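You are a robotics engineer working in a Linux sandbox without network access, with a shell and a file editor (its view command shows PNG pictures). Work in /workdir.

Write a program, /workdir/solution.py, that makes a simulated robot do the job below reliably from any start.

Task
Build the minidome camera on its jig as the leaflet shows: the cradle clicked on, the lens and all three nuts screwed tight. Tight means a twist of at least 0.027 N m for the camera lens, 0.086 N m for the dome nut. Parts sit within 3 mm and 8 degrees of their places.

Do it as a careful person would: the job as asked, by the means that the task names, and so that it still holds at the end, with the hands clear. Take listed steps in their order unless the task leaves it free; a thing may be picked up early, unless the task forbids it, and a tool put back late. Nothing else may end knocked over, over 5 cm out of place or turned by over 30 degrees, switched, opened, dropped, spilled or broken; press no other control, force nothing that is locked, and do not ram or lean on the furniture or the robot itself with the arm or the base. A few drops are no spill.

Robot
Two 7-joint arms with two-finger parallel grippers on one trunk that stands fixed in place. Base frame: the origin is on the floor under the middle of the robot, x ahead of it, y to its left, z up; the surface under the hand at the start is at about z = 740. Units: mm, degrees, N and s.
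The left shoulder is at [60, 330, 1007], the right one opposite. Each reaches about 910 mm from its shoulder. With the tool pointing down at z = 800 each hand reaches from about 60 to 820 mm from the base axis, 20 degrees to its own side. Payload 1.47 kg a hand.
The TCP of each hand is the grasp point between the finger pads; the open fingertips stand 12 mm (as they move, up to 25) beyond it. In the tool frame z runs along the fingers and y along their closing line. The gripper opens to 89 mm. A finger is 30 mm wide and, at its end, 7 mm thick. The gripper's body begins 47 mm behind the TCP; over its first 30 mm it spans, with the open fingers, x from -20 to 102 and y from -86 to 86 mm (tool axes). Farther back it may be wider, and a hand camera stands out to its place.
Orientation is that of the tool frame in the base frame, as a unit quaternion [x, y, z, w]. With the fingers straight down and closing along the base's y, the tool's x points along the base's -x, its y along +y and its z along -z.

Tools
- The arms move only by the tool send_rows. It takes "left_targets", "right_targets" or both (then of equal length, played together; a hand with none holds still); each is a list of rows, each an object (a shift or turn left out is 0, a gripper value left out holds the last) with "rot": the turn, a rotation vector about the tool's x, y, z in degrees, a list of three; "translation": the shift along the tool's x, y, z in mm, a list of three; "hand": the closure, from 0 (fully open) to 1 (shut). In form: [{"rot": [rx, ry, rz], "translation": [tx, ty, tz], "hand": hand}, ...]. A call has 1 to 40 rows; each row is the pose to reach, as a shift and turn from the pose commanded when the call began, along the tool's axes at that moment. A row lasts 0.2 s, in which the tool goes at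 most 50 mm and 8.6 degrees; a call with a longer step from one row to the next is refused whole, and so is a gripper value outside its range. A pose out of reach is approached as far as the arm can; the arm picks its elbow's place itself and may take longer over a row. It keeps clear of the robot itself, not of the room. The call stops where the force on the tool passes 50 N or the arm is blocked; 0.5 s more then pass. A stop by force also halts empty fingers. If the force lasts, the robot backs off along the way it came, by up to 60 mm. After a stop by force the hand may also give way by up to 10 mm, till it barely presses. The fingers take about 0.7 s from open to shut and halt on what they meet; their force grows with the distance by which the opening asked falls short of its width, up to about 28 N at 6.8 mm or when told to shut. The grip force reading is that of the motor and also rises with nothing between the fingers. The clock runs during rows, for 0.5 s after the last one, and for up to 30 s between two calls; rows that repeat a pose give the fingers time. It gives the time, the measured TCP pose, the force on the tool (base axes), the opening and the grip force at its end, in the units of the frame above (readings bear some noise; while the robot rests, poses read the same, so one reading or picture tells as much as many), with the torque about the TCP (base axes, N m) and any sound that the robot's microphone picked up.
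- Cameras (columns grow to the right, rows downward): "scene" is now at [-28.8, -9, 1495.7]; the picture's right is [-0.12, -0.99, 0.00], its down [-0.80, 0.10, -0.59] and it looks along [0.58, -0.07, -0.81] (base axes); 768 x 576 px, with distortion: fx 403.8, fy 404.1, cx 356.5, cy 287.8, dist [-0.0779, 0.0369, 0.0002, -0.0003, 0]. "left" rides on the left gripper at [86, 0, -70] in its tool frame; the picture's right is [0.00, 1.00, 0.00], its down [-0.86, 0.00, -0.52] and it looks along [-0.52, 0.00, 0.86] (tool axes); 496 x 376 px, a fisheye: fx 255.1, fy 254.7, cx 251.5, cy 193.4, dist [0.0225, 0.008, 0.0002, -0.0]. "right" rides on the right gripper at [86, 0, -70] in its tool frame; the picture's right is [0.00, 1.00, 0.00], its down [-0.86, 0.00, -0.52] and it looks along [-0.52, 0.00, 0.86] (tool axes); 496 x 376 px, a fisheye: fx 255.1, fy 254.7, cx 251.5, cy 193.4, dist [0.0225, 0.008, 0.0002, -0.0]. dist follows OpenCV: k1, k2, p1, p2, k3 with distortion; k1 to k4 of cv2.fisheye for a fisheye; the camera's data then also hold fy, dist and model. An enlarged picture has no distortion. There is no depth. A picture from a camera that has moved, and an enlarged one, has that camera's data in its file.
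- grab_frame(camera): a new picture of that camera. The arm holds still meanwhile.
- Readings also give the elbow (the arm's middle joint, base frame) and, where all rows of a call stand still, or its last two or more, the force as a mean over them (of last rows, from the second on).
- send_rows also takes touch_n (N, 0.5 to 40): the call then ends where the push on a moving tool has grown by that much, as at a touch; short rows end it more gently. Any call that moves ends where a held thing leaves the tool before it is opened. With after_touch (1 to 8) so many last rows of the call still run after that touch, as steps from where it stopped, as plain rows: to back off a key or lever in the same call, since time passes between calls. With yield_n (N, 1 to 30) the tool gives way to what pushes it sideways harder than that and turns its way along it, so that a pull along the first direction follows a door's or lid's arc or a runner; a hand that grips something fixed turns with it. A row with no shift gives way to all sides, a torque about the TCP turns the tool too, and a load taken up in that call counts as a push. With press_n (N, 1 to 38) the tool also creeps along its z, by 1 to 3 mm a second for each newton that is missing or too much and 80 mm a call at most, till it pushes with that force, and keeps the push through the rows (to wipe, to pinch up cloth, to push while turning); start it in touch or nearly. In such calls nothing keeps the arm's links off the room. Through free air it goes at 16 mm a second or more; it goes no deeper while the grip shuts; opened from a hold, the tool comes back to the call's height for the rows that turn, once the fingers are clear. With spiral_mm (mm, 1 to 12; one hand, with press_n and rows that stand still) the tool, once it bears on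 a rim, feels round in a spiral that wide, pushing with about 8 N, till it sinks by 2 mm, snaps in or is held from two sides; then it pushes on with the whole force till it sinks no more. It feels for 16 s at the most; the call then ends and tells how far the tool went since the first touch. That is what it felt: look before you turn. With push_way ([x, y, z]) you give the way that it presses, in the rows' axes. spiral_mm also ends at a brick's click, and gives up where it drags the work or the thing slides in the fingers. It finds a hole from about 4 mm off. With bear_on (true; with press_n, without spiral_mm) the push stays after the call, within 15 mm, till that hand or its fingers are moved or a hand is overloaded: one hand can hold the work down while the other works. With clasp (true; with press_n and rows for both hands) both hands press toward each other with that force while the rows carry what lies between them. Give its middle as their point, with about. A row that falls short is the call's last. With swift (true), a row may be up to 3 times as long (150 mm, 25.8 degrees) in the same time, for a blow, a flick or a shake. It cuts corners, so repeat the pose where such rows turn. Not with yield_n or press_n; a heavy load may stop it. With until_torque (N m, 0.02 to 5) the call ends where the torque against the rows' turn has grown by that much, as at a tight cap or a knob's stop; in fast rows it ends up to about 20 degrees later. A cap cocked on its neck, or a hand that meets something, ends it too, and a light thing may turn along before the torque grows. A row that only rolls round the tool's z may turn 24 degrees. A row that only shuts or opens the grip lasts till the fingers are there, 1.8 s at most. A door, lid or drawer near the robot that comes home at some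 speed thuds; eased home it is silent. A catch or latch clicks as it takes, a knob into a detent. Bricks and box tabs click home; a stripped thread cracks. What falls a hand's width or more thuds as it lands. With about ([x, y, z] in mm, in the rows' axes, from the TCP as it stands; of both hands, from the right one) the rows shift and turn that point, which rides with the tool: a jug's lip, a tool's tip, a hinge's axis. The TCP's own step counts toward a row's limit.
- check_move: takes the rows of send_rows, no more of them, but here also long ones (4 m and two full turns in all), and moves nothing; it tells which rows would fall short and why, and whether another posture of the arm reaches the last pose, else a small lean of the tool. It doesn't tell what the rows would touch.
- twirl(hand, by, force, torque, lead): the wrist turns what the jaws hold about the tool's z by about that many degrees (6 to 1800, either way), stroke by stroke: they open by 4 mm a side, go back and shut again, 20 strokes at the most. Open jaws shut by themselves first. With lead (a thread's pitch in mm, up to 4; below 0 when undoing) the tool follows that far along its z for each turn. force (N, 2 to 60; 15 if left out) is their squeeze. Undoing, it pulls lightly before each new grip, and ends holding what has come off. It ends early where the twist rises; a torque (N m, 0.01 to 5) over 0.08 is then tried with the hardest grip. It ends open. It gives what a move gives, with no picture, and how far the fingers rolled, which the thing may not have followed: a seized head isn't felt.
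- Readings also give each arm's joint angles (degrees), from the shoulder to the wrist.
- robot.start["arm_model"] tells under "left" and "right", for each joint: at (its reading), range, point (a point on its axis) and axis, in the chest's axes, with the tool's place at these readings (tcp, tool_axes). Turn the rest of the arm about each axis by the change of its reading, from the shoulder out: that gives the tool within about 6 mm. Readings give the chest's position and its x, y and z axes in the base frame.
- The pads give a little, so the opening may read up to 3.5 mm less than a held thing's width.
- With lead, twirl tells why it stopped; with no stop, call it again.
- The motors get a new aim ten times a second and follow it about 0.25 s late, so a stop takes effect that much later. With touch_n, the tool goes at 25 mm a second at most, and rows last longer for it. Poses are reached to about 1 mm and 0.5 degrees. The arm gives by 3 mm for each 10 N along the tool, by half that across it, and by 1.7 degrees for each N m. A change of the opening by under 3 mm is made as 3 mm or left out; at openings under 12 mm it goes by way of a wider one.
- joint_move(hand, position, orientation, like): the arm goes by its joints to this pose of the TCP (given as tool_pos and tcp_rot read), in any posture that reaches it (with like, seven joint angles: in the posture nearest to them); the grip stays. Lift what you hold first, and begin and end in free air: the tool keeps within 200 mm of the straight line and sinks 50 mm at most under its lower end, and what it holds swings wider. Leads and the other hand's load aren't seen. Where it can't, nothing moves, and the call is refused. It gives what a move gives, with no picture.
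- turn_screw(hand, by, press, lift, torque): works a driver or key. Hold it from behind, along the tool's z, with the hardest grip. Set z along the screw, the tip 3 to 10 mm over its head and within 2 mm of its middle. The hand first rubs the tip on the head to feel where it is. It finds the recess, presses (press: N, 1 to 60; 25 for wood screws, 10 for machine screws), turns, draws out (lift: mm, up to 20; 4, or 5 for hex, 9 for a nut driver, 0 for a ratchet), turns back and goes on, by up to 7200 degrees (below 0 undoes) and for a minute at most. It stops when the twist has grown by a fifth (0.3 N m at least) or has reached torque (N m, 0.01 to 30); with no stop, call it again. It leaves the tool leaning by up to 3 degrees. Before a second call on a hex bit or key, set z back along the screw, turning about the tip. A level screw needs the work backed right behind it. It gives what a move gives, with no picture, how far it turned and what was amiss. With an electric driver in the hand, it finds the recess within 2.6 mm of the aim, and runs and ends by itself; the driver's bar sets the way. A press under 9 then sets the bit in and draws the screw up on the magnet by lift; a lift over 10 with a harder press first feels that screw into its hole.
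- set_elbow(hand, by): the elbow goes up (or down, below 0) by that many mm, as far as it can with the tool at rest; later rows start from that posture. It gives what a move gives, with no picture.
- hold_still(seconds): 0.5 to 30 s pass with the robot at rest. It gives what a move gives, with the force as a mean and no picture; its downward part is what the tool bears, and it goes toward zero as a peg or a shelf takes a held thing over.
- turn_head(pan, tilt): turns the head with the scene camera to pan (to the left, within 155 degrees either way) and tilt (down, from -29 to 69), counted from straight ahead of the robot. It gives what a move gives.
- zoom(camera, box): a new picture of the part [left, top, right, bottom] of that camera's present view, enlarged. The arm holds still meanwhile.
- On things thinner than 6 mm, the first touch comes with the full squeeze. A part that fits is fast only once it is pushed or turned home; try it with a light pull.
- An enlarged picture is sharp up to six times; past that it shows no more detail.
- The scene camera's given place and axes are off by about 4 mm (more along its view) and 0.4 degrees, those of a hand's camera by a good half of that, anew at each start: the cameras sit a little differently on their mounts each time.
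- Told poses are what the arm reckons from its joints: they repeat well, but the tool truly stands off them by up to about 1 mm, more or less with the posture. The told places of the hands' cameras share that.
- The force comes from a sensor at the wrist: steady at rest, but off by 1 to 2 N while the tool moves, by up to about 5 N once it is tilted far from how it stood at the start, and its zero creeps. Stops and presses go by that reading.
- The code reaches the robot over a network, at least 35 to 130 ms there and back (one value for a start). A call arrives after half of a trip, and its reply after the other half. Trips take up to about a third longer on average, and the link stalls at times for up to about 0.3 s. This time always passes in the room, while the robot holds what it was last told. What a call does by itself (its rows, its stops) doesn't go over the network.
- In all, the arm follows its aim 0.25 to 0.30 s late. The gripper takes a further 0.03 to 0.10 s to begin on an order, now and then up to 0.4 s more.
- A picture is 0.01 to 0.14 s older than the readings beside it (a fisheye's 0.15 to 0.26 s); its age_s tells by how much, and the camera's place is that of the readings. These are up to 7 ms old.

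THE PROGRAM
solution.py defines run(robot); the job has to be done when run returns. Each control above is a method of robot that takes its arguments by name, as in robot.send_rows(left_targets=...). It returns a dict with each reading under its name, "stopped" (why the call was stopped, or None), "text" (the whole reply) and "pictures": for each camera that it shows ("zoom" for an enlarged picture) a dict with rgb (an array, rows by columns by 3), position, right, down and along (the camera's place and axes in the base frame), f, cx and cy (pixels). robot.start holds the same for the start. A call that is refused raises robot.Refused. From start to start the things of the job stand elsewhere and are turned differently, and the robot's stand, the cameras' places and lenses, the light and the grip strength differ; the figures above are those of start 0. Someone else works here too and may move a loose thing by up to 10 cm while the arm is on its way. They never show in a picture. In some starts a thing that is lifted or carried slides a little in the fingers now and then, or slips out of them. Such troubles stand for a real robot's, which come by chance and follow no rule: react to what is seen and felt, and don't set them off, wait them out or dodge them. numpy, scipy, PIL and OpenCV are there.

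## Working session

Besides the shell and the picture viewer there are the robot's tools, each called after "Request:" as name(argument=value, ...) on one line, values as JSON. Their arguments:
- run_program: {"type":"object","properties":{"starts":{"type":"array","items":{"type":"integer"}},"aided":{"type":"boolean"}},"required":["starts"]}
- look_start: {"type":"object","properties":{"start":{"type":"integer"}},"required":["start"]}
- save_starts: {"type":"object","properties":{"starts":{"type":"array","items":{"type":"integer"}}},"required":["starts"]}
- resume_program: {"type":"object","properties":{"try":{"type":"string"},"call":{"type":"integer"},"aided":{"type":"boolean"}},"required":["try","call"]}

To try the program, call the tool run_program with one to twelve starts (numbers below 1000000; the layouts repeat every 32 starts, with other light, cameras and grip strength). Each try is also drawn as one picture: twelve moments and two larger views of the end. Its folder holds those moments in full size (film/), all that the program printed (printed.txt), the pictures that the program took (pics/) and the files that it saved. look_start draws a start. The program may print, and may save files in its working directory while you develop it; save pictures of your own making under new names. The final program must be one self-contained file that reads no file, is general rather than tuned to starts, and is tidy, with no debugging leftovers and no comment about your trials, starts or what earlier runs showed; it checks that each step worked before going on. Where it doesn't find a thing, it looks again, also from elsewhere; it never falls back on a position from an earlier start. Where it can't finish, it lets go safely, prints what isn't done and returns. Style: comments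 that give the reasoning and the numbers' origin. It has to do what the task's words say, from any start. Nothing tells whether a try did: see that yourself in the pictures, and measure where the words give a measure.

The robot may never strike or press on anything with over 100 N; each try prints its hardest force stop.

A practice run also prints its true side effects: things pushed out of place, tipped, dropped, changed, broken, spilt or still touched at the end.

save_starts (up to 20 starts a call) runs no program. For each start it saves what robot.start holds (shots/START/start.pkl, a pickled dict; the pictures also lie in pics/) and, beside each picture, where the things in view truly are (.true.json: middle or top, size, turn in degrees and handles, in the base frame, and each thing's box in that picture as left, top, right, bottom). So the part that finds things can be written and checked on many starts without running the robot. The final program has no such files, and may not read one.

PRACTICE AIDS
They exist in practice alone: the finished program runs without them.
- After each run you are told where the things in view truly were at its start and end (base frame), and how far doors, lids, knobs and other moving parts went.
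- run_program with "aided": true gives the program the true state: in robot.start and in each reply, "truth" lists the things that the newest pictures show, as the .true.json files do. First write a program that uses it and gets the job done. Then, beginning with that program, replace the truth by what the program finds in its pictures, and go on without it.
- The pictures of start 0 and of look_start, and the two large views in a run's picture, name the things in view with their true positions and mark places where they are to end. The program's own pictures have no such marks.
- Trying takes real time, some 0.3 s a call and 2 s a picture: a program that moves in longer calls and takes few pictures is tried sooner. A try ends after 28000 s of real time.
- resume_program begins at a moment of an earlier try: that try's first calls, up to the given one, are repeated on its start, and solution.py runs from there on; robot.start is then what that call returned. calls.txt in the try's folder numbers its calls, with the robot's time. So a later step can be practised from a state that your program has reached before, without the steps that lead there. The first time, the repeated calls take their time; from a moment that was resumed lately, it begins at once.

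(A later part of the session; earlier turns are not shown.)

```bash
cd /workdir; cat src/80_job.py; cat dev/tap.py dev/build.py
```

```text
# ---------------------------------------------------------------- the job

ORDER = (BASE, SEAL, BOARD, CRADLE, BLOCK, LENS, INFRARED, HOOD, COVER, NUT, NUT, NUT)
SITS_ON = {SEAL: BASE, BOARD: BASE, CRADLE: BOARD, BLOCK: CRADLE, LENS: BLOCK, INFRARED: LENS, HOOD: LENS,
           COVER: BASE, NUT: BASE}
PARKED = {'right': shift(350, -305, 1180), 'left': shift(350, 330, 1180)}      # high, out of the head's view
FREE = [3, 3, 3, 5, 5, 5]       # spread for fitting a thing that may lie askew
HOVER = 14.0                    # mm between a held part and what takes it, for the camera to see both


class Thing:
    def __init__(self, kind, pose):
        self.kind, self.pose = kind, pose
        self.rise = 0.0
        self.held = None        # its pose in the tool frame, while it is in a hand

    def solids(self):
        return moved(self.kind.solids, self.pose)

    def middle(self):
        return carry(self.pose, [0, 0, self.kind.height / 2])


class Job:
    def __init__(self, robot):
        self.robot = robot
        self.right, self.left = self.arms = Arm(robot, 'right'), Arm(robot, 'left')
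        self.jig, self.wall, self.fixtures = None, None, []
        self.loose, self.built = [], []
        self.scene_correction = np.eye(4)
        self.parked = set()

    # ------------------------------------------------------------ getting about

    def space(self, without=None):
        if not self.fixtures:
            # Until the bench has been looked over, keep 14 cm above it and short of whatever stands at its back.
            return Space(self.wall, [box(2000, 3000, 0, TABLE + 140), box(400, 3000, 0, 1100, shift(1020))])
        things = [thing for thing in self.loose + self.built if thing is not without]
        solids = [solid for thing in things for solid in moved(thing.kind.bulk, thing.pose)]
        return Space(self.wall, solids + moved(JIG, self.jig), self.fixtures)

    def travel(self, arm, joints):
        self.parked.discard(arm)
        route = self.space().route(arm.chain, arm.joints, joints, arm.opening)
        if route is None:
            raise Trouble(f'no free way for the {arm.side} arm')
        for posture in route:
            stopped = arm.jump(posture)
            if stopped:
                raise Trouble(stopped)

    def park(self, *arms):
        for arm in arms:
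            if arm not in self.parked:
                self.travel(arm, arm.chain.postures(PARKED[arm.side] @ turn(z=-90) @ DOWN)[0])
                self.parked.add(arm)

    def visit(self, arm, joints):
        self.park(*[other for other in self.arms if other is not arm])
        self.travel(arm, joints)

    def free_spots(self, arm, radius, without=None):
        """Places on the bare bench that the arm reaches with ease and that have room all round."""
        spots = np.array([(x, y, TABLE + 6, 0) for x in range(380, 680, 20) for y in range(-300, 320, 20)], float)
        spots = spots[np.linalg.norm(spots[:, :2] - arm.chain.shoulder[:2], axis=1) < 640]
        spots = spots[spots[:, 1] > self.wall + 200]
        room = self.space(without).room(spots, table=False) - radius
        return spots[room > min(45, room.max() - 5), :2]

    # ------------------------------------------------------------ finding things

    def overview(self):
        """Enlarged pictures of the whole bench from the head."""
        self.park(self.left, self.right)
        self.robot.turn_head(pan=-8, tilt=50)
        whole = View(self.robot.grab_frame(camera='scene')['pictures']['scene'])
        windows = [whole.window(np.array([x, y, TABLE]), radius)
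                   for x, radius in ((430, 185), (760, 200)) for y in (-480, -170, 140, 400)]
        views = [View(self.robot.zoom(camera='scene', box=window)['pictures']['zoom']) for window in windows]
        for view in views:
            view.pose = self.scene_correction @ view.pose
        return views

    def prepare(self):
        # The wall is not seen yet. It can be no nearer than the right arm reaches now, or when it hangs plain.
        links = self.right.chain.link_balls(self.right.joints)
        self.wall = min((links[:, 1] - links[:, 3]).min() - 1, self.right.chain.shoulder[1] - 150)
        views = self.overview()
        survey = Survey(views)
        seen, support = survey.jig()
        self.wall = survey.wall(seen)
        # The head's camera is off by up to 2 cm on the bench; the hand's camera tells by how much.
        arm = self.right
        over = shift(seen[0, 3] - 110, seen[1, 3] + 30, TABLE + 200) @ turn(z=-30) @ DOWN
        self.visit(arm, arm.chain.postures(over)[0])
        arm.go(arm.aim)
        arm.calibrate()
        self.jig, _, support = sight(arm.look(seen[:3, 3], 125), JIG, seen, 30, arm.hand_solids(), turns=(0,))
        self.scene_correction = self.jig @ inverse(seen)
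        for view in views:
            view.pose = self.scene_correction @ view.pose
        self.take_stock(views)
        for arm in self.arms:
            self.feel_bench(arm)

    def take_stock(self, views):
        survey = Survey(views)
        self.wall = survey.wall(self.jig)
        known = survey.cover(JIG, self.jig)
        tall = wider_than(survey.clutter(known), 120, 8)
        taken = tall.copy()
        for thing in self.built:
            taken |= survey.cover(thing.kind.bulk, thing.pose)
        self.loose = [Thing(kind, pose) for kind, pose in survey.parts(ORDER[len(self.built):], taken)]
        for thing in self.loose + self.built:
            known |= survey.cover(thing.kind.bulk, thing.pose)
        # One picture gives no heights. Cables and stands are low, cartons and devices are a hand high,
        # and anything as wide as the leaflet rises to its height a little behind its foot.
        low = survey.clutter(known)
        bulky = wider_than(low, 50, 14) & ~known
        behind = ndimage.distance_transform_edt(tall) > 45
        self.fixtures = [(height, ndimage.distance_transform_edt(~mask))
                         for height, mask in ((13, low), (90, bulky), (270, behind)) if mask.any()]

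    def feel_bench(self, arm):
        """Touches the bench near the jig: the heights that an arm reckons are off by up to a millimetre."""
        spot = min(self.free_spots(arm, 20), key=lambda spot: norm(spot - self.jig[:2, 3]))
        opening = 20.0
        on_bench = upright([*spot, TABLE + tip_depth(opening)], 180) @ DOWN
        self.visit(arm, arm.chain.postures(raised(on_bench, BACK_OFF))[0])
        arm.go(arm.aim)
        arm.calibrate()
        arm.go(raised(on_bench, 6), opening, rest=2)
        arm.feel(raised(on_bench, -4), 3)
        error = on_bench[2, 3] - arm.tool[2, 3]
        arm.level, arm.aim = arm.level + error, raised(arm.aim, error)
        arm.go(raised(on_bench, BACK_OFF), rest=0)

    def blockers(self, arm, place, without=None):
        near = [thing for thing in self.loose + self.built
                if thing is not without and norm(thing.pose[:2, 3] - place[:2]) < 120]
        return arm.hand_solids() + [solid for thing in near for solid in thing.solids()]

    def spot(self, arm, view, thing, distance, turns=(0,)):
        """Sights a thing near where it is believed to be."""
        return sight(view, thing.kind.solids, thing.pose, distance, self.blockers(arm, thing.middle(), thing),
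                     turns if thing.kind.period else None)

    def examine(self, arm, thing, distance):
        """Puts a loose thing's pose right from the hand's camera, if it lies within distance of where it was."""
        kind = thing.kind
        view = arm.look(thing.middle(), kind.radius + distance + 8)
        pose, rise, support = self.spot(arm, view, thing, distance, (-6, -3, 0, 3, 6))
        if support < 0.65 or abs(rise) > 3.5:
            # It may rest on the jig, or lean on its edge.
            leans = [(0, 0), *[polar(lean, angle) for lean in (8, 17) for angle in range(0, 360, 45)]]
            poses = [nudged(upright([*thing.pose[:2, 3], TABLE + rest], yaw_of(thing.pose)), [0, 0, 0, *lean, 0])
                     for rest in (0, 7, 14) for lean in leans]
            askew, share = locate(view, kind.solids, poses, distance + 8, FREE,
                                  self.blockers(arm, thing.middle(), thing), keep=8)
            if share > support - 0.03 and (lean_of(askew) > 3 or askew[2, 3] > pose[2, 3] + 3.5):
                pose, support = askew, share
        if support < 0.45:
            raise Trouble(f'the {kind.name} is not where it was')
        thing.pose, thing.rise = pose, rise

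    # ------------------------------------------------------------ taking and carrying

    def under(self, kind):
        return next(thing for thing in self.built if thing.kind is SITS_ON[kind])

    def seat_of(self, kind):
        """The pose that a part of this kind has when it is home."""
        if kind is BASE:
            return self.jig @ NEST
        under = self.under(kind)
        yaw = yaw_of((under if under.kind.period else self.built[0]).pose)
        seat = upright([*under.pose[:2, 3], self.jig[2, 3] + kind.seat], yaw)
        if kind is NUT:
            return seat @ radial(STUD_CIRCLE, THIRDS[sum(thing.kind is NUT for thing in self.built)])
        return seat

    def plan_to_seat(self, thing):
        kind = thing.kind
        seat = self.seat_of(kind)
        goals = [seat @ turn(z=yaw) for yaw in range(0, 360, kind.period or 15)]
        # The fingers pass between the studs with the sealing ring, and stay beside the dome with a nut.
        every = {SEAL: 60, NUT: 180}.get(kind)

        def suits(tool):
            return every is None or abs(wrapped(yaw_of(inverse(seat) @ tool @ DOWN), every)) < 8

        if not kind.period:
            thing.pose = thing.pose @ turn(z=yaw_of(seat) - yaw_of(thing.pose))
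        space = self.space(thing)
        swing = kind.thread.swing if kind.thread else 0.0
        for tilt in (0, 8, -8, 16, -16, 24, -24, 32, -32)[:{SEAL: 9, NUT: 7}.get(kind, 3)]:
            for arm in self.arms:
                plan = best_plan(arm, space, thing, goals, kind.guide + HOVER, tilt, swing, suits)
                if plan:
                    return plan
        return None

    def plan_to_bench(self, thing):
        """A plan that puts the part on a free spot from where the right hand can take it straight down."""
        space, kind = self.space(thing), thing.kind
        goals = [upright([*spot, TABLE], yaw_of(thing.pose) + yaw)
                 for spot in self.free_spots(self.right, kind.radius, thing) for yaw in (0, 60, -60)]
        arms = sorted(self.arms, key=lambda arm: norm(arm.chain.shoulder - thing.pose[:3, 3]))
        for tilt in (0, 10, -10, 20, -20, 30, 40, 50):
            for arm in arms:
                plan = best_plan(arm, space, thing, goals, 10.0, tilt)
                if plan:
                    return plan
        raise Trouble(f'no way to take the {kind.name}')

    def take(self, thing, plan):
        """Looks twice on the way down, and grips."""
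        arm, kind = plan.arm, thing.kind
        self.visit(arm, plan.joints)
        arm.grip(gape(kind))
        self.examine(arm, thing, 16)
        if plan.slack(self.space(thing), thing, arm.joints) is None:
            raise Trouble(f'the {kind.name} needs another grasp')
        arm.go(thing.pose @ plan.hold @ shift(z=-(kind.height - kind.tip + 8)), rest=2)
        self.examine(arm, thing, 5)
        at_part = thing.pose @ plan.hold
        arm.go(at_part @ shift(z=-(kind.height - kind.tip + 3)), rest=0)
        arm.go(at_part, mm=4, touch_n=6)
        if norm(gap(arm.tool, at_part)[:3]) > 1.5:
            raise Trouble(f'the fingers met something at the {kind.name}')
        arm.grip(*kind.grips)
        if not -3.5 < arm.opening - kind.width < 1.5:
            raise Trouble(f'the fingers closed to {arm.opening:.1f} mm on the {kind.name}')
        # The fingers have drawn it to their middle.
        thing.held = inverse(arm.tool) @ thing.pose
        thing.held[1, 3] = inverse(plan.hold)[1, 3]

    def move(self, arm, thing, poses, **options):
        """Leads a held part through poses."""
        stopped = arm.follow([pose @ inverse(thing.held) for pose in poses], **options)
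        thing.pose = arm.tool @ thing.held
        if stopped:
            raise Trouble(stopped)

    def lower(self, arm, thing, goal, height):
        """Feels a held part down to a height above its goal. Returns the height that it got to."""
        stopped = arm.feel(raised(goal, height) @ inverse(thing.held))
        thing.pose = arm.tool @ thing.held
        if stopped and DROPPED in stopped:
            raise Trouble(stopped)
        return thing.pose[2, 3] - goal[2, 3]

    def bring(self, thing, plan):
        way = carrying(self.space(thing), thing.kind, thing.pose, raised(plan.goal, plan.hover))
        self.move(plan.arm, thing, way, rest=2)

    def let_go(self, arm, thing):
        arm.grip(gape(thing.kind))
        thing.held = None
        arm.go(arm.aim @ shift(z=-(thing.kind.height - thing.kind.tip + 15)), mm=15, rest=2)

    def ferry(self, thing):
        plan = self.plan_to_bench(thing)
        arm = plan.arm
        self.take(thing, plan)
        self.bring(thing, plan)
        self.lower(arm, thing, plan.goal, -3)
        thing.pose = upright([*thing.pose[:2, 3], TABLE], yaw_of(thing.pose))
        self.let_go(arm, thing)
        arm.go(raised(arm.aim, 60), rest=0)

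    # ------------------------------------------------------------ putting parts together

    def align(self, arm, thing, goal):
        """Sees the held part and what takes it in one picture. Returns the goal anew."""
        kind = thing.kind
        view = arm.look(goal[:3, 3] + [0, 0, kind.guide + HOVER / 2 + kind.height / 3], kind.radius + 24)
        turns = (0,) if kind.period else None
        thing.pose, rise, support = sight(view, kind.solids, arm.tool @ thing.held, 4, arm.hand_solids(), turns)
        if abs(rise - thing.rise) > (0.7 if kind.radius > 30 else 1.8):
            thing.pose, _, support = sight(view, kind.solids, raised(thing.pose, rise - thing.rise), 3, arm.hand_solids(), turns)
        thing.held = inverse(arm.tool) @ thing.pose
        before = self.seat_of(kind)
        if kind is BASE:
            self.jig, _, _ = sight(view, JIG, self.jig, 4, self.blockers(arm, goal[:3, 3]))
        else:
            under = self.under(kind)
            under.pose, _, _ = self.spot(arm, view, under, 5)
        return self.seat_of(kind) @ inverse(before) @ goal

    def insert(self, arm, thing, goal):
        kind = thing.kind
        goal = self.align(arm, thing, goal)
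        self.move(arm, thing, between(arm.aim @ thing.held, raised(goal, kind.guide + 3), mm=4))
        height = self.lower(arm, thing, goal, kind.drop or -2)
        print('   inserted to', round(height, 2), 'off', gap(goal, thing.pose)[[0, 1, 5]])
        return goal

    def click(self, arm, cradle):
        """Presses the cradle's rim with the fingertips; in the grip it would slide before it snaps, at about 22 N."""
        opening = 21.3      # puts the middle of each fingertip on the rim
        on_rim = arm.aim.copy()
        on_rim[:3, 3] = cradle.pose[:3, 3] + [0, 0, CRADLE.height + tip_depth(opening)]
        arm.go(raised(on_rim, 6), opening, rest=3)
        arm.go(raised(on_rim, -2), mm=2, touch_n=3)
        for force in (26, 35):
            arm.follow([arm.aim], rest=9, press_n=force, yield_n=2)
            snapped = 'snap' in arm.heard
            if snapped:
                break
        for force in (14, 2):
            arm.follow([arm.aim], rest=6, press_n=force, yield_n=1)
        arm.go(raised(arm.aim, 12), FULLY_OPEN / 2, rest=2)
        return snapped

    def screw(self, arm, thing):
        """Turns the held part about its own upright axis, stroke by stroke, so the hand may as well be tilted."""
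        thread, middle, grip = thing.kind.thread, arm.aim @ thing.held, inverse(thing.held)
        loose = thing.kind.width + 7
        angle, turned = 0.0, 0.0

        def tool(at, sunk):
            return raised(middle, -sunk) @ turn(z=-at) @ grip

        def arc(start, end):
            return np.linspace(start, end, int(abs(end - start) / 8.2) + 2)[1:]

        def sunk(by):
            return min(thread.pitch * by / 360, thread.length)

        while turned < 360 * (thread.length / thread.pitch + 2):
            stopped = arm.follow([tool(at, sunk(turned + at - angle) + 0.5) for at in arc(angle, thread.swing)],
                                 until_torque=thread.torque)
            now = -wrapped(yaw_of(arm.tool @ thing.held) - yaw_of(middle))
            turned += now - angle
            print('   turned', round(turned), 'z', round((arm.tool @ thing.held)[2, 3] - self.jig[2, 3] - thing.kind.seat, 2), 'tq', arm.torque)
            if stopped:
                for more in (2, 4, 6):
                    arm.follow([tool(now + more, sunk(turned) + 0.5)], rest=3)
                    print('   tq', arm.torque, arm.force)
                break
            angle = -thread.swing
            arm.follow([arm.aim, *[tool(at, sunk(turned)) for at in arc(now, angle)]], opening=loose)
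            arm.grip(0)
        return turned

    def mount(self, kind):
        thing = next(thing for thing in self.loose if thing.kind is kind)
        plan = self.plan_to_seat(thing)
        if plan is None:
            self.ferry(thing)
            plan = self.plan_to_seat(thing)
        arm = plan.arm
        self.take(thing, plan)
        self.bring(thing, plan)
        goal = self.insert(arm, thing, plan.goal)
        if kind.thread:
            self.screw(arm, thing)
        self.let_go(arm, thing)
        self.loose.remove(thing)
        self.built.append(thing)
        thing.pose = goal
        thing.pose, rise, support = self.spot(arm, arm.look(thing.middle(), kind.radius + 15), thing, 4)
        if kind is CRADLE:
            self.click(arm, thing)
        arm.go(raised(arm.aim, max(TABLE + 135 - arm.tool[2, 3], 0)), rest=0)


def run(robot):
    job = Job(robot)
    job.prepare()
    for kind in ORDER:
        job.mount(kind)
    job.park(*job.arms)
# ---- development taps (not part of the final program)
import pickle, time, traceback, os
np.set_printoptions(precision=2, suppress=True, linewidth=200)
class Tap:
    def __init__(self, robot, first=0):
        self.real, self.start, self.Refused, self.n, self.last = robot, robot.start, robot.Refused, first, None
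    def __getattr__(self, name):
        def call(**k):
            o = getattr(self.real, name)(**k); self.n += 1
            if name in ('zoom', 'grab_frame'):
                self.truth = o.get('truth'); return o
            h = k.get('hand') or ('left' if 'left_targets' in k else 'right')
            rows = k.get(h + '_targets'); extra = {a: b for a, b in k.items() if not a.endswith('targets') and a not in ('hand', 'position', 'orientation', 'like')}
            what = '%d rows%s' % (len(rows), ' hand %.2f' % rows[-1]['hand'] if 'hand' in rows[-1] else '') if rows else name
            dq = ' dq %.0f' % np.abs(np.array(o[h + '_joint angles']) - k['like']).max() if 'like' in k else ''
            print('  %3d %5.0fs %s %s %s%s -> %s F%s Tz%.3f w%.1f/%.0f %s' % (self.n, o['t'], h[0], what, extra or '', dq, o[h + '_tool_pos'], o[h + '_force'], o[h + '_ft_torque'][2], o[h + '_width'], o[h + '_finger_force'], (o['stopped'] or '').replace('the force on the tool changed by as much as was asked; the commanded pose now lies on the row\'s line, as far along as the tool got', 'TOUCH')[:150]), *['%s=%s' % (a, b) for a, b in o.items() if a.replace(h + '_', '') not in KNOWN and not a.startswith(('left_', 'right_', 'left j', 'right j', 'stopped'))])
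            if name == 'twirl' or 'spiral_mm' in k or VERBOSE: print('      ', ' | '.join(l for l in o['text'].split('\n') if l.split(':')[0].replace('left_', '').replace('right_', '') not in KNOWN and 'joints allow' not in l)[:500])
            self.last = o
            return o
        return call
VERBOSE = False
KNOWN = 'stopped,text,t,tool_pos,tcp_rot,force,ft_torque,width,finger_force,joint angles,elbow,chest position,chest axes,head pan, tilt,pictures,truth'.split(',') + ['head pan, tilt']
NAMES = {id(k.solids): k.name.split()[-1] if k is not INFRARED else 'ir' for k in ORDER}; NAMES[id(JIG)] = 'jig'
SHOTS, TAP = {}, []
_locate, _fit, _depth = locate, fit, [0]
def _record(view, solids, before, pose, support, blockers):
    if view.size[0] != 496 or _depth[0]: return
    name = NAMES.get(id(solids), 'other'); n = TAP[0].n
    free = _fit(view, solids, pose, FREE, blockers, (3, 2, 1.5))
    print('      fit %d %s %s yaw %.1f lean %.1f sup %.2f | moved %s | free lean %.1f %.2f' % (n, name, pose[:3, 3], yaw_of(pose), lean_of(pose), support, gap(before, pose)[[0, 1, 2, 5]], lean_of(free[0]), free[1]))
    im = SHOTS.setdefault(n, np.ascontiguousarray((255 * (view.rgb[::-1, ::-1, ::-1] / 255.) ** .7).astype(np.uint8)))
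    t = Trace(view, solids, pose, blockers, 7); t.match(pose, 1.5)
    for p, w, o in zip(t.pixels, t.weight, t.offset):
        cv2.circle(im, tuple(np.round((495 - p) * 16).astype(int)), 16, (0, 255, 0) if w > 0 and abs(o) < 1.2 else (0, 0, 255), -1, cv2.LINE_AA, 4)
    cv2.putText(im, str(n), (4, 24), 0, .8, (255, 0, 255), 2); cv2.imwrite('o%03d.jpg' % n, im)
    if KEEP: pickle.dump(dict(rgb=view.rgb, pose=view.pose, focus=view.focus, centre=view.centre, name=name, at=pose, before=before, blockers=[(s.profile, s.at, s.core, s.square) for s in blockers]), open('v%03d_%s.pkl' % (n, name), 'wb'))
KEEP = False
def locate(view, solids, poses, distance, spread, blockers=(), keep=3):
    _depth[0] += 1; out = _locate(view, solids, poses, distance, spread, blockers, keep); _depth[0] -= 1
    _record(view, solids, poses[len(poses) // 2], *out, blockers); return out
def fit(view, solids, pose, spread, blockers=(), *a, **k):
    out = _fit(view, solids, pose, spread, blockers, *a, **k); _record(view, solids, pose, *out, blockers); return out
_sight = sight
def sight(view, solids, pose, *a, **k):
    out = _sight(view, solids, pose, *a, **k); print('        -> %s moved %s rise %.2f' % (out[0][:3, 3], gap(pose, out[0])[[0, 1, 5]], out[1])); return out
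KINDS = {k.name: k for k in ORDER}
def save_state(job, name):
    th = lambda l: [(t.kind.name, t.pose) for t in l]
    pickle.dump(dict(n=TAP[0].n, jig=job.jig, wall=job.wall, fixtures=[(h, m.astype(np.float16)) for h, m in job.fixtures], loose=th(job.loose), built=th(job.built), corr=job.scene_correction, parked=[a.side for a in job.parked], mounts=[(a.mount, a.level) for a in job.arms], start={k: v for k, v in TAP[0].start.items() if k != 'truth'}), open('state_%s.pkl' % name, 'wb')) if name.startswith('0') else pickle.dump(dict(n=TAP[0].n, jig=job.jig, loose=th(job.loose), built=th(job.built), parked=[a.side for a in job.parked]), open('state_%s.pkl' % name, 'wb'))
def load_state(robot, folder, name):
    import glob
    d = pickle.load(open(glob.glob('/workdir/runs/%s/state_0*.pkl' % folder.split('+')[0])[0], 'rb')); d.update(pickle.load(open('/workdir/runs/%s/state_%s.pkl' % (folder.split('+')[-1], name), 'rb')))
    tap = Tap(robot, d['n']); now = robot.start; tap.start = d['start']; TAP[:] = [tap]; job = Job(tap)
    job.jig, job.wall, job.fixtures, job.scene_correction = d['jig'], d['wall'], [(h, m.astype(float)) for h, m in d['fixtures']], d['corr']
    job.loose, job.built = [[Thing(KINDS[n], p) for n, p in d[k]] for k in ('loose', 'built')]
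    job.parked = {a for a in job.arms if a.side in d['parked']}
    o = now if 'right_tool_pos' in now else tap.hold_still(seconds=0.5)
    for a, m in zip(job.arms, d['mounts']): a.mount, a.level = m; a.note(o); a.aim = a.tool.copy()
    return job
_mount = Job.mount
def mount(self, kind):
    name = '%d_%s' % (len(self.built), NAMES[id(kind.solids)]); save_state(self, name); print('==', name, 'after call', TAP[0].n, 'levels', np.array([a.level for a in self.arms]), 'cpu %.0f' % time.process_time())
    return _mount(self, kind)
Job.mount = mount
_best_plan = best_plan
def best_plan(arm, space, thing, goals, hover, tilt, *a, **k):
    t0 = time.process_time(); p = _best_plan(arm, space, thing, goals, hover, tilt, *a, **k)
    if p or time.process_time() - t0 > .5: print('   plan', arm.side, 'tilt', tilt, '%.1fs' % (time.process_time() - t0), *(('yaw', round(yaw_of(thing.pose @ p.hold @ DOWN)), '->', round(yaw_of(p.goal @ p.hold @ DOWN)), 'goal', p.goal[:3, 3], p.joints.round()) if p else ()))
    return p
_run = run
def run(robot):
    TAP.append(Tap(robot))
    try: _run(TAP[0])
    except Exception: print(traceback.format_exc()[-900:])
import sys, glob, os
os.chdir(os.path.dirname(os.path.abspath(__file__)) + '/..')
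text = ''.join(open(f).read() for f in sorted(glob.glob('src/[0-9]*.py'))).rstrip('\n') + '\n'
for f in sys.argv[1:]: text += '\n\n' + open(f).read()
compile(text, 'solution.py', 'exec')
open('solution.py', 'w').write(text); print(text.count('\n'), 'lines')
```

```bash
cd /workdir; sed -n '150,2000p' runs/021_start9/printed.txt | grep -v -E "9 rows hand|1 rows hand 1.00" | cut -c1-170 | head -150; ls runs/021_start9
```

```text
  325   568s r 8 rows {'until_torque': 0.1} -> [699.0, -37.9, 806.7] F[3.3, -1.0, -0.4] Tz0.000 w16.8/28 
   turned 1696 z 1.6 tq [ 0.05 -0.09  0.  ]
  328   574s r 8 rows {'until_torque': 0.1} -> [698.4, -37.5, 806.5] F[1.3, -0.8, -0.4] Tz-0.020 w16.5/28 
   turned 1760 z 1.4 tq [ 0.08  0.   -0.02]
  331   580s r 8 rows {'until_torque': 0.1} -> [698.9, -37.5, 806.3] F[0.8, -0.7, -0.1] Tz-0.020 w16.5/28 
   turned 1823 z 1.2 tq [ 0.02 -0.02 -0.02]
  334   586s r 8 rows {'until_torque': 0.1} -> [699.3, -38.0, 806.5] F[3.6, -1.0, -0.3] Tz0.000 w16.8/28 
   turned 1887 z 1.4 tq [ 0.04 -0.07  0.  ]
  337   592s r 8 rows {'until_torque': 0.1} -> [698.9, -37.9, 806.6] F[2.5, -1.4, 0.2] Tz-0.010 w16.8/28 
   turned 1952 z 1.5 tq [ 0.05 -0.14 -0.01]
  340   598s r 8 rows {'until_torque': 0.1} -> [699.1, -38.2, 806.3] F[3.5, -0.9, -0.2] Tz0.010 w16.8/28 
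   turned 2015 z 1.2 tq [ 0.04 -0.04  0.01]
  343   604s r 8 rows {'until_torque': 0.1} -> [700.5, -38.7, 806.2] F[0.3, 0.8, 2.7] Tz0.010 w16.5/28 
   turned 2079 z 1.1 tq [ 0.13 -0.07  0.01]
  346   610s r 8 rows {'until_torque': 0.1} -> [700.0, -39.3, 803.7] F[1.0, 1.9, -0.2] Tz0.010 w16.5/28 
   turned 2143 z -1.4 tq [ 0.07 -0.01  0.01]
  349   616s r 8 rows {'until_torque': 0.1} -> [700.3, -39.5, 803.6] F[2.5, 2.1, 0.2] Tz0.010 w16.8/28 
   turned 2207 z -1.5 tq [0.07 0.01 0.01]
  352   622s r 8 rows {'until_torque': 0.1} -> [699.9, -39.3, 803.9] F[1.5, 1.7, 1.6] Tz0.000 w16.8/28 
   turned 2271 z -1.2 tq [0.05 0.   0.  ]
  355   628s r 8 rows {'until_torque': 0.1} -> [699.9, -39.5, 803.4] F[1.8, 1.8, -0.1] Tz0.000 w16.5/28 
   turned 2336 z -1.7 tq [ 0.05 -0.02  0.  ]
  358   635s r 8 rows {'until_torque': 0.1} -> [699.9, -39.6, 803.4] F[0.4, 0.0, 2.9] Tz0.000 w16.5/28 
   turned 2400 z -1.7 tq [0.11 0.   0.  ]
  361   641s r 8 rows {'until_torque': 0.1} -> [699.7, -39.6, 803.6] F[0.9, 1.1, 3.0] Tz0.000 w16.8/28 
   turned 2464 z -1.5 tq [ 0.08 -0.03  0.  ]
  364   648s r 8 rows {'until_torque': 0.1} -> [699.8, -39.2, 803.5] F[2.7, 1.0, 2.3] Tz0.010 w16.8/28 
   turned 2528 z -1.6 tq [ 0.16 -0.08  0.01]
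  367   654s r 8 rows {'until_torque': 0.1} -> [699.7, -39.5, 803.7] F[0.6, 0.4, 3.0] Tz0.010 w16.5/28 
   turned 2592 z -1.4 tq [0.11 0.   0.01]
  370   660s r 8 rows {'until_torque': 0.1} -> [700.1, -39.4, 803.5] F[3.4, 0.7, 2.3] Tz0.000 w16.5/28 
   turned 2656 z -1.6 tq [ 0.06 -0.02  0.  ]
  373   666s r 8 rows {'until_torque': 0.1} -> [699.7, -38.2, 804.1] F[-0.6, 0.2, 4.4] Tz0.000 w16.8/28 
   turned 2720 z -1.0 tq [ 0.15 -0.04  0.  ]
  376   672s r 8 rows {'until_torque': 0.1} -> [699.6, -39.1, 804.2] F[3.0, 0.7, 2.7] Tz0.000 w16.8/28 
   turned 2783 z -0.9 tq [ 0.18 -0.04  0.  ]
  379   679s r 8 rows {'until_torque': 0.1} -> [699.9, -38.9, 804.3] F[2.0, 0.7, 2.9] Tz0.000 w16.5/28 
   turned 2847 z -0.8 tq [ 0.17 -0.05  0.  ]
  382   685s r 8 rows {'until_torque': 0.1} -> [700.2, -39.3, 804.0] F[0.6, -0.5, 3.9] Tz0.030 w16.5/28 
   turned 2911 z -1.1 tq [0.08 0.   0.03]
  385   690s r 8 rows {'until_torque': 0.1} -> [699.7, -39.5, 804.3] F[0.1, -1.0, 0.7] Tz-0.020 w16.8/28 stopped in row 3 (right hand): the torque grew by the amount aske
   turned 2919 z -0.8 tq [ 0.1  -0.01 -0.02]
  386   692s r 4 rows  -> [700.7, -39.6, 804.3] F[-0.9, 0.1, 3.1] Tz0.020 w16.8/28 
   tq [0.09 0.02 0.02] [-0.9  0.1  3.1]
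  387   693s r 4 rows  -> [700.6, -39.7, 804.3] F[-0.6, 0.1, 3.1] Tz0.040 w16.8/28 
   tq [0.12 0.02 0.04] [-0.6  0.1  3.1]
  388   694s r 4 rows  -> [700.5, -39.7, 804.2] F[-0.6, 0.5, 2.9] Tz0.050 w16.8/28 
   tq [ 0.11 -0.03  0.05] [-0.6  0.5  2.9]
  389   696s r 1 rows hand 0.65  -> [700.9, -40.7, 802.5] F[1.9, -1.4, 1.1] Tz-0.030 w30.8/0 
  390   697s r 4 rows  -> [700.4, -39.8, 824.6] F[0.0, -0.7, -0.1] Tz-0.030 w30.8/0 
      fit 391 nut [700.91 -39.23 772.75] yaw -0.2 lean 0.0 sup 0.86 | moved [ 0.48  1.09 -1.15  0.  ] | free lean 0.7 0.87
        -> [701.73 -38.97 773.9 ] moved [1.3  1.35 0.  ] rise -1.15
  392   699s r 2 rows  -> [700.6, -39.8, 875.2] F[0.2, -0.9, -0.1] Tz-0.010 w30.8/0 
== 10_nut after call 392 levels [0.6 0. ] cpu 5
   plan right tilt 0 0.1s yaw -165 -> -60 goal [619.59   6.74 773.9 ] [ 14.  20.  -0. 108.  -0.  52.  -1.]
  393   702s r joint_move  dq 3 -> [585.5, -197.3, 871.5] F[0.1, -0.6, 0.2] Tz-0.010 w30.8/0 
  394   703s r 1 rows hand 0.65  -> [585.5, -197.3, 871.6] F[0.3, -0.6, 0.1] Tz-0.010 w30.8/0 
      fit 395 nut [ 583.93 -197.25  740.74] yaw 119.8 lean 0.0 sup 0.89 | moved [-1.65 -0.    0.74  0.  ] | free lean 0.7 0.87
        -> [ 583.61 -197.33  740.  ] moved [-1.97 -0.09  0.  ] rise 0.74
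  396   705s r 4 rows  -> [583.9, -197.0, 786.5] F[0.3, -0.9, 0.0] Tz-0.020 w30.8/0 
      fit 397 nut [ 584.19 -197.27  740.51] yaw 119.8 lean 0.0 sup 0.85 | moved [0.58 0.06 0.51 0.  ] | free lean 0.3 0.87
        -> [ 583.81 -197.37  740.  ] moved [ 0.2  -0.04  0.  ] rise 0.51
  398   706s r 1 rows  -> [583.9, -197.0, 781.2] F[0.3, -0.7, 0.3] Tz-0.010 w30.8/0 
  399   707s r 4 rows {'touch_n': 6} -> [583.8, -197.1, 771.6] F[0.3, -0.9, -0.2] Tz-0.020 w30.8/0 
  400   709s r 3 rows hand 1.00  -> [583.8, -197.1, 771.7] F[0.1, -0.8, 0.0] Tz-0.010 w16.5/26 
  401   714s r 22 rows  -> [619.9, 7.2, 829.6] F[0.3, -0.7, -0.3] Tz-0.010 w16.5/26 
      fit 402 nut [619.85   7.54 798.82] yaw -135.3 lean 0.1 sup 0.83 | moved [-0.11  0.44  0.92  0.  ] | free lean 0.4 0.82
        -> [620.25   6.82 797.9 ] moved [ 0.29 -0.28  0.  ] rise 0.92
      fit 402 base [647.59 -40.09 752.83] yaw -0.3 lean 0.0 sup 0.51 | moved [ 1.17  0.04  0.83 -0.05] | free lean 0.4 0.54
        -> [647.89 -40.64 752.  ] moved [ 1.47 -0.52 -0.05] rise 0.83
  403   717s r 3 rows  -> [621.1, 7.2, 817.6] F[0.3, -1.0, -0.1] Tz-0.010 w16.5/26 
  404   718s r 11 rows {'touch_n': 4.0} -> [621.5, 7.6, 816.9] F[0.6, -0.8, 0.8] Tz-0.020 w16.5/26 stopped in row 5 (right hand): TOUCH
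  405   720s r 10 rows {'touch_n': 4.0} -> [621.8, 7.7, 816.4] F[0.8, -1.4, 1.5] Tz-0.010 w16.5/26 stopped in row 4 (right hand): TOUCH
   inserted to 10.8 off [ 1.09  1.12 -0.04]
  406   721s r 4 rows {'until_torque': 0.1} -> [621.8, 7.3, 816.0] F[0.9, -1.8, 2.2] Tz-0.010 w16.5/26 
   turned 32 z 10.4 tq [ 0.11  0.   -0.01]
  409   728s r 8 rows {'until_torque': 0.1} -> [621.4, 6.4, 815.6] F[0.5, -1.4, 2.0] Tz0.000 w16.5/28 
   turned 96 z 10.0 tq [0.06 0.06 0.  ]
  412   734s r 8 rows {'until_torque': 0.1} -> [621.6, 6.6, 815.5] F[0.7, -1.8, 2.9] Tz-0.010 w16.5/28 
   turned 160 z 9.9 tq [ 0.02  0.03 -0.01]
  415   740s r 8 rows {'until_torque': 0.1} -> [621.0, 6.3, 816.0] F[1.3, -0.9, 2.4] Tz-0.010 w16.5/28 
   turned 224 z 10.4 tq [ 0.13  0.09 -0.01]
  418   746s r 8 rows {'until_torque': 0.1} -> [620.9, 6.6, 815.8] F[0.7, -1.1, 2.3] Tz-0.010 w16.5/28 
   turned 288 z 10.2 tq [ 0.09  0.02 -0.01]
  421   752s r 8 rows {'until_torque': 0.1} -> [621.4, 6.4, 815.3] F[0.5, -1.5, 2.8] Tz-0.010 w16.0/27 
   turned 353 z 9.7 tq [ 0.07  0.08 -0.01]
  424   759s r 8 rows {'until_torque': 0.1} -> [621.0, 6.3, 815.6] F[1.6, -1.1, 2.5] Tz-0.010 w16.5/28 
   turned 417 z 10.0 tq [ 0.06 -0.01 -0.01]
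  427   765s r 8 rows {'until_torque': 0.1} -> [621.2, 6.3, 815.5] F[-0.5, -2.3, 3.2] Tz0.000 w16.0/28 
   turned 481 z 9.9 tq [0.07 0.03 0.  ]
  430   771s r 8 rows {'until_torque': 0.1} -> [621.4, 6.5, 815.9] F[1.9, -1.0, 3.3] Tz0.000 w16.8/28 
   turned 545 z 10.3 tq [0.08 0.04 0.  ]
  433   777s r 8 rows {'until_torque': 0.1} -> [620.8, 6.2, 815.0] F[1.0, -0.9, 1.8] Tz-0.020 w16.5/27 
   turned 610 z 9.4 tq [ 0.04  0.   -0.02]
  436   783s r 8 rows {'until_torque': 0.1} -> [620.9, 6.2, 815.3] F[1.8, -1.4, 2.6] Tz-0.020 w16.5/28 
   turned 674 z 9.7 tq [ 0.07  0.02 -0.02]
  439   791s r 8 rows {'until_torque': 0.1} -> [622.0, 6.2, 816.1] F[2.2, -1.5, 3.0] Tz0.000 w16.5/28 
   turned 738 z 10.5 tq [0.04 0.02 0.  ]
  442   797s r 8 rows {'until_torque': 0.1} -> [621.1, 6.3, 814.7] F[0.8, -2.0, 2.7] Tz-0.010 w16.5/28 
   turned 802 z 9.1 tq [ 0.03  0.04 -0.01]
  445   803s r 8 rows {'until_torque': 0.1} -> [621.3, 6.4, 815.0] F[1.8, -1.7, 3.7] Tz-0.010 w16.5/28 
   turned 867 z 9.4 tq [ 0.05  0.   -0.01]
  448   809s r 8 rows {'until_torque': 0.1} -> [620.8, 6.5, 814.9] F[1.6, -1.5, 2.5] Tz-0.010 w16.0/28 
   turned 931 z 9.3 tq [ 0.05 -0.04 -0.01]
  451   815s r 8 rows {'until_torque': 0.1} -> [620.7, 6.0, 814.2] F[1.1, -2.0, 2.5] Tz-0.010 w16.5/28 
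   turned 995 z 8.6 tq [ 0.11  0.05 -0.01]
  454   821s r 8 rows {'until_torque': 0.1} -> [621.0, 6.6, 813.9] F[1.0, -1.3, 1.5] Tz-0.010 w16.5/28 
   turned 1059 z 8.3 tq [ 0.1   0.01 -0.01]
  457   827s r 8 rows {'until_torque': 0.1} -> [620.3, 6.2, 814.1] F[1.0, -1.9, 2.3] Tz-0.020 w16.5/28 
   turned 1124 z 8.5 tq [ 0.06  0.07 -0.02]
  460   833s r 8 rows {'until_torque': 0.1} -> [620.4, 6.3, 814.6] F[1.2, -1.2, 2.4] Tz-0.010 w16.5/28 
   turned 1188 z 9.0 tq [ 0.05  0.   -0.01]
  463   839s r 8 rows {'until_torque': 0.1} -> [619.9, 6.1, 813.5] F[0.6, -1.6, 1.5] Tz-0.020 w16.5/28 
   turned 1252 z 7.9 tq [ 0.05  0.08 -0.02]
  466   845s r 8 rows {'until_torque': 0.1} -> [620.0, 7.0, 813.2] F[0.3, -0.5, 0.0] Tz-0.030 w16.0/28 
   turned 1316 z 7.6 tq [ 0.08  0.03 -0.03]
  469   851s r 8 rows {'until_torque': 0.1} -> [620.4, 6.0, 814.2] F[1.9, -1.4, 2.4] Tz-0.010 w16.5/28 
   turned 1380 z 8.6 tq [ 0.01  0.05 -0.01]
  472   857s r 8 rows {'until_torque': 0.1} -> [620.2, 5.8, 813.2] F[0.8, -1.8, 1.9] Tz-0.020 w16.5/28 
   turned 1444 z 7.6 tq [ 0.05  0.02 -0.02]
  475   862s r 8 rows {'until_torque': 0.1} -> [619.8, 6.3, 813.2] F[1.1, -1.6, 2.5] Tz-0.010 w16.8/28 
   turned 1508 z 7.6 tq [ 0.07  0.1  -0.01]
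  478   868s r 8 rows {'until_torque': 0.1} -> [620.1, 5.8, 812.8] F[1.7, -1.5, 2.3] Tz-0.010 w16.8/28 
   turned 1573 z 7.2 tq [ 0.03  0.09 -0.01]
  481   874s r 8 rows {'until_torque': 0.1} -> [620.1, 5.5, 813.8] F[1.7, -1.8, 2.1] Tz0.000 w16.8/28 
   turned 1637 z 8.2 tq [0.05 0.03 0.  ]
  484   880s r 8 rows {'until_torque': 0.1} -> [620.1, 6.4, 813.6] F[1.8, -1.5, 2.4] Tz-0.010 w17.1/28 
   turned 1701 z 8.0 tq [ 0.04  0.03 -0.01]
  487   886s r 8 rows {'until_torque': 0.1} -> [619.8, 6.1, 813.3] F[1.7, -1.4, 2.4] Tz-0.010 w16.8/28 
   turned 1765 z 7.7 tq [ 0.08  0.02 -0.01]
  490   893s r 8 rows {'until_torque': 0.1} -> [619.2, 6.4, 812.7] F[1.1, -1.4, 0.7] Tz-0.020 w16.5/28 
   turned 1829 z 7.1 tq [ 0.08  0.07 -0.02]
  493   899s r 8 rows {'until_torque': 0.1} -> [619.5, 5.7, 812.3] F[1.4, -1.6, 1.5] Tz-0.010 w16.5/28 
   turned 1893 z 6.7 tq [ 0.08  0.07 -0.01]
  496   905s r 8 rows {'until_torque': 0.1} -> [620.1, 5.9, 812.6] F[1.5, -1.5, 2.2] Tz0.000 w16.5/28 
   turned 1957 z 7.0 tq [0.05 0.03 0.  ]
  499   910s r 8 rows {'until_torque': 0.1} -> [619.2, 5.6, 812.2] F[1.0, -0.9, -0.1] Tz-0.020 w16.5/28 
   turned 2021 z 6.6 tq [ 0.1   0.13 -0.02]
  502   916s r 8 rows {'until_torque': 0.1} -> [620.0, 5.5, 813.1] F[1.8, -1.2, 2.0] Tz0.000 w16.5/28 
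   turned 2085 z 7.5 tq [0.06 0.05 0.  ]
  505   922s r 8 rows {'until_torque': 0.1} -> [620.2, 5.6, 813.2] F[2.0, -1.3, 3.0] Tz0.000 w16.5/28 
   turned 2149 z 7.6 tq [0.03 0.01 0.  ]
  508   929s r 8 rows {'until_torque': 0.1} -> [619.6, 5.3, 812.8] F[1.5, -1.5, 2.3] Tz0.000 w16.5/28 
   turned 2214 z 7.2 tq [0.07 0.04 0.  ]
  511   935s r 8 rows {'until_torque': 0.1} -> [619.7, 5.6, 812.3] F[1.6, -1.5, 2.2] Tz0.000 w16.5/28 
   turned 2278 z 6.7 tq [0.05 0.03 0.  ]
  514   941s r 8 rows {'until_torque': 0.1} -> [619.8, 5.9, 812.8] F[1.9, -1.1, 3.5] Tz0.000 w16.5/28 
   turned 2342 z 7.2 tq [0.01 0.   0.  ]
  517   948s r 8 rows {'until_torque': 0.1} -> [619.6, 5.1, 812.2] F[1.6, -1.2, 2.5] Tz-0.010 w16.0/28 
   turned 2406 z 6.6 tq [ 0.04  0.05 -0.01]
calls.txt
film
film.png
o219.jpg
o221.jpg
o226.jpg
o232.jpg
o236.jpg
o238.jpg
o243.jpg
o391.jpg
o395.jpg
o397.jpg
o402.jpg
o591.jpg
o596.jpg
o598.jpg
o603.jpg
o792.jpg
pics
printed.txt
solution.py
state_10_nut.pkl
state_11_nut.pkl
state_8_cover.pkl
state_9_nut.pkl
v219_cover.pkl
v221_cover.pkl
v226_base.pkl
v226_cover.pkl
v232_cover.pkl
v236_nut.pkl
v238_nut.pkl
v243_base.pkl
v243_nut.pkl
v391_nut.pkl
v395_nut.pkl
v397_nut.pkl
v402_base.pkl
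v402_nut.pkl
v591_nut.pkl
v596_nut.pkl
v598_nut.pkl
v603_base.pkl
v603_nut.pkl
v792_nut.pkl
```

```bash
cd /workdir; cat dev/ov.py dev/mos.py dev/lib.py; python3 dev/ov.py 021_start9 3 226 232 243 391 402 591 603 792; grep -E "fit|->.*rise|==|inserted" runs/021_start9/printed.txt | tail -30
```

```text
"""ov.py run cols n n n ... -> pics/a.png (overlays of those calls)"""
import sys, cv2, numpy as np, glob
run = glob.glob('/workdir/runs/%s*' % sys.argv[1])[0]; cols = int(sys.argv[2])
ims = [cv2.imread('%s/o%03d.jpg' % (run, int(n))) for n in sys.argv[3:]]
ims = [i for i in ims if i is not None]
M = np.zeros((496 * ((len(ims) + cols - 1) // cols), 496 * cols, 3), np.uint8)
for k, im in enumerate(ims): M[k // cols * 496:k // cols * 496 + 496, k % cols * 496:k % cols * 496 + 496] = im
if cols > 3: M = cv2.resize(M, None, fx=3.1 / cols, fy=3.1 / cols, interpolation=cv2.INTER_AREA)
cv2.imwrite('/workdir/pics/a.png', M)
import sys, cv2, numpy as np
# usage: mos.py out cols [rot] files...
out, cols = sys.argv[1], int(sys.argv[2]); fs = sys.argv[3:]
rot = False; size = None
while fs[0] in ('rot',) or fs[0].startswith('s='):
    if fs[0] == 'rot': rot = True
    else: size = int(fs[0][2:])
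    fs = fs[1:]
ims = []
for f in fs:
    im = cv2.imread(f)
    if rot: im = im[::-1, ::-1].copy()
    if size: k = size / max(im.shape[:2]); im = cv2.resize(im, None, fx=k, fy=k, interpolation=cv2.INTER_AREA if k < 1 else cv2.INTER_CUBIC)
    cv2.putText(im, f.split('/')[-1][:-4], (3, 14), 0, .5, (0, 255, 255), 1)
    ims.append(im)
H = max(i.shape[0] for i in ims); W = max(i.shape[1] for i in ims)
M = np.zeros((H * ((len(ims) + cols - 1) // cols), W * cols, 3), np.uint8)
for k, im in enumerate(ims): M[k // cols * H:k // cols * H + im.shape[0], k % cols * W:k % cols * W + im.shape[1]] = im
cv2.imwrite(out, M)
import glob, pickle, os, time, json
from scipy.optimize import least_squares
_here = os.path.dirname(os.path.abspath(__file__))
for _f in sorted(glob.glob(_here + '/../src/[0-9]*.py')): exec(compile(open(_f).read(), _f, 'exec'))
np.set_printoptions(precision=2, suppress=True, linewidth=170)
def draw(view, items, k=1):
    im = cv2.resize(view.rgb[:, :, ::-1], None, fx=k, fy=k, interpolation=cv2.INTER_CUBIC)
    for solids, pose, blockers in items:
        t = Trace(view, solids, pose, blockers)
        if not len(t.points): continue
        t.match(pose, 1.5)
        for p, w, o in zip(t.pixels, t.weight, t.offset):
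            cv2.circle(im, tuple(np.round(((p + .5) * k - .5) * 16).astype(int)), 14, (0, 255, 0) if w > 0 and abs(o) < 1.2 else (0, 0, 255), -1, cv2.LINE_AA, 4)
    return im
def mosaic(ims, cols, out):
    H = max(i.shape[0] for i in ims); W = max(i.shape[1] for i in ims)
    M = np.zeros((H * ((len(ims) + cols - 1) // cols), W * cols, 3), np.uint8)
    for k, im in enumerate(ims): M[k // cols * H:k // cols * H + im.shape[0], k % cols * W:k % cols * W + im.shape[1]] = im
    cv2.imwrite(out, M)
def load_view(path):
    d = pickle.load(open(path, 'rb'))
    v = View(dict(rgb=d['rgb'], right=d['pose'][:3, 0], down=d['pose'][:3, 1], along=d['pose'][:3, 2], position=d['pose'][:3, 3], f=d['focus'][0], fy=d['focus'][1], cx=d['centre'][0], cy=d['centre'][1]))
    return v, d, [Solid(*b) for b in d['blockers']]
SHAPES = {(k.name.split()[-1] if k is not INFRARED else 'ir'): k.solids for k in ORDER}; SHAPES['jig'] = JIG
        -> [701.18 -40.32 797.5 ] moved [-0.39 -0.09  0.  ] rise 0.91
      fit 243 base [647.31 -40.12 753.2 ] yaw -0.2 lean 0.0 sup 0.61 | moved [-0.17  0.04  1.2  -0.06] | free lean 1.4 0.69
        -> [646.43 -40.13 752.  ] moved [-1.06  0.04 -0.06] rise 1.20
   inserted to 4.3 off [ 0.19 -0.2   0.06]
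      fit 391 nut [700.91 -39.23 772.75] yaw -0.2 lean 0.0 sup 0.86 | moved [ 0.48  1.09 -1.15  0.  ] | free lean 0.7 0.87
        -> [701.73 -38.97 773.9 ] moved [1.3  1.35 0.  ] rise -1.15
== 10_nut after call 392 levels [0.6 0. ] cpu 5
      fit 395 nut [ 583.93 -197.25  740.74] yaw 119.8 lean 0.0 sup 0.89 | moved [-1.65 -0.    0.74  0.  ] | free lean 0.7 0.87
        -> [ 583.61 -197.33  740.  ] moved [-1.97 -0.09  0.  ] rise 0.74
      fit 397 nut [ 584.19 -197.27  740.51] yaw 119.8 lean 0.0 sup 0.85 | moved [0.58 0.06 0.51 0.  ] | free lean 0.3 0.87
        -> [ 583.81 -197.37  740.  ] moved [ 0.2  -0.04  0.  ] rise 0.51
      fit 402 nut [619.85   7.54 798.82] yaw -135.3 lean 0.1 sup 0.83 | moved [-0.11  0.44  0.92  0.  ] | free lean 0.4 0.82
        -> [620.25   6.82 797.9 ] moved [ 0.29 -0.28  0.  ] rise 0.92
      fit 402 base [647.59 -40.09 752.83] yaw -0.3 lean 0.0 sup 0.51 | moved [ 1.17  0.04  0.83 -0.05] | free lean 0.4 0.54
        -> [647.89 -40.64 752.  ] moved [ 1.47 -0.52 -0.05] rise 0.83
   inserted to 10.8 off [ 1.09  1.12 -0.04]
      fit 591 nut [620.74   8.17 773.74] yaw -135.3 lean 0.0 sup 0.30 | moved [-0.36  1.92 -0.16  0.  ] | free lean 3.2 0.37
        -> [620.64   8.22 773.9 ] moved [-0.46  1.97  0.  ] rise -0.16
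== 11_nut after call 592 levels [0.6 0. ] cpu 8
      fit 596 nut [771.09 -75.06 740.61] yaw -120.3 lean 0.0 sup 0.94 | moved [0.71 0.37 0.61 0.  ] | free lean 0.8 0.94
        -> [770.99 -75.09 740.  ] moved [0.62 0.35 0.  ] rise 0.61
      fit 598 nut [771.26 -75.02 740.12] yaw -120.3 lean 0.0 sup 0.79 | moved [0.26 0.06 0.12 0.  ] | free lean 0.4 0.78
        -> [771.2  -75.04 740.  ] moved [0.21 0.05 0.  ] rise 0.12
      fit 603 nut [621.01 -87.72 797.17] yaw -75.2 lean 0.1 sup 0.84 | moved [ 0.05 -0.04 -0.63  0.  ] | free lean 0.4 0.84
        -> [621.19 -87.43 797.8 ] moved [0.23 0.25 0.  ] rise -0.63
      fit 603 base [645.89 -45.9  749.11] yaw -0.2 lean 0.0 sup 0.48 | moved [-2.   -5.26 -2.89  0.09] | free lean 3.1 0.48
        -> [646.36 -45.03 752.  ] moved [-1.53 -4.39  0.09] rise -2.89
   inserted to 11.8 off [ 0.92 -0.24 -0.07]
      fit 792 nut [621.15 -94.49 771.82] yaw -75.2 lean 0.0 sup 0.14 | moved [ 1.94 -2.78 -2.08  0.  ] | free lean 1.5 0.14
        -> [621.09 -93.66 773.9 ] moved [ 1.87 -1.94  0.  ] rise -2.08
```

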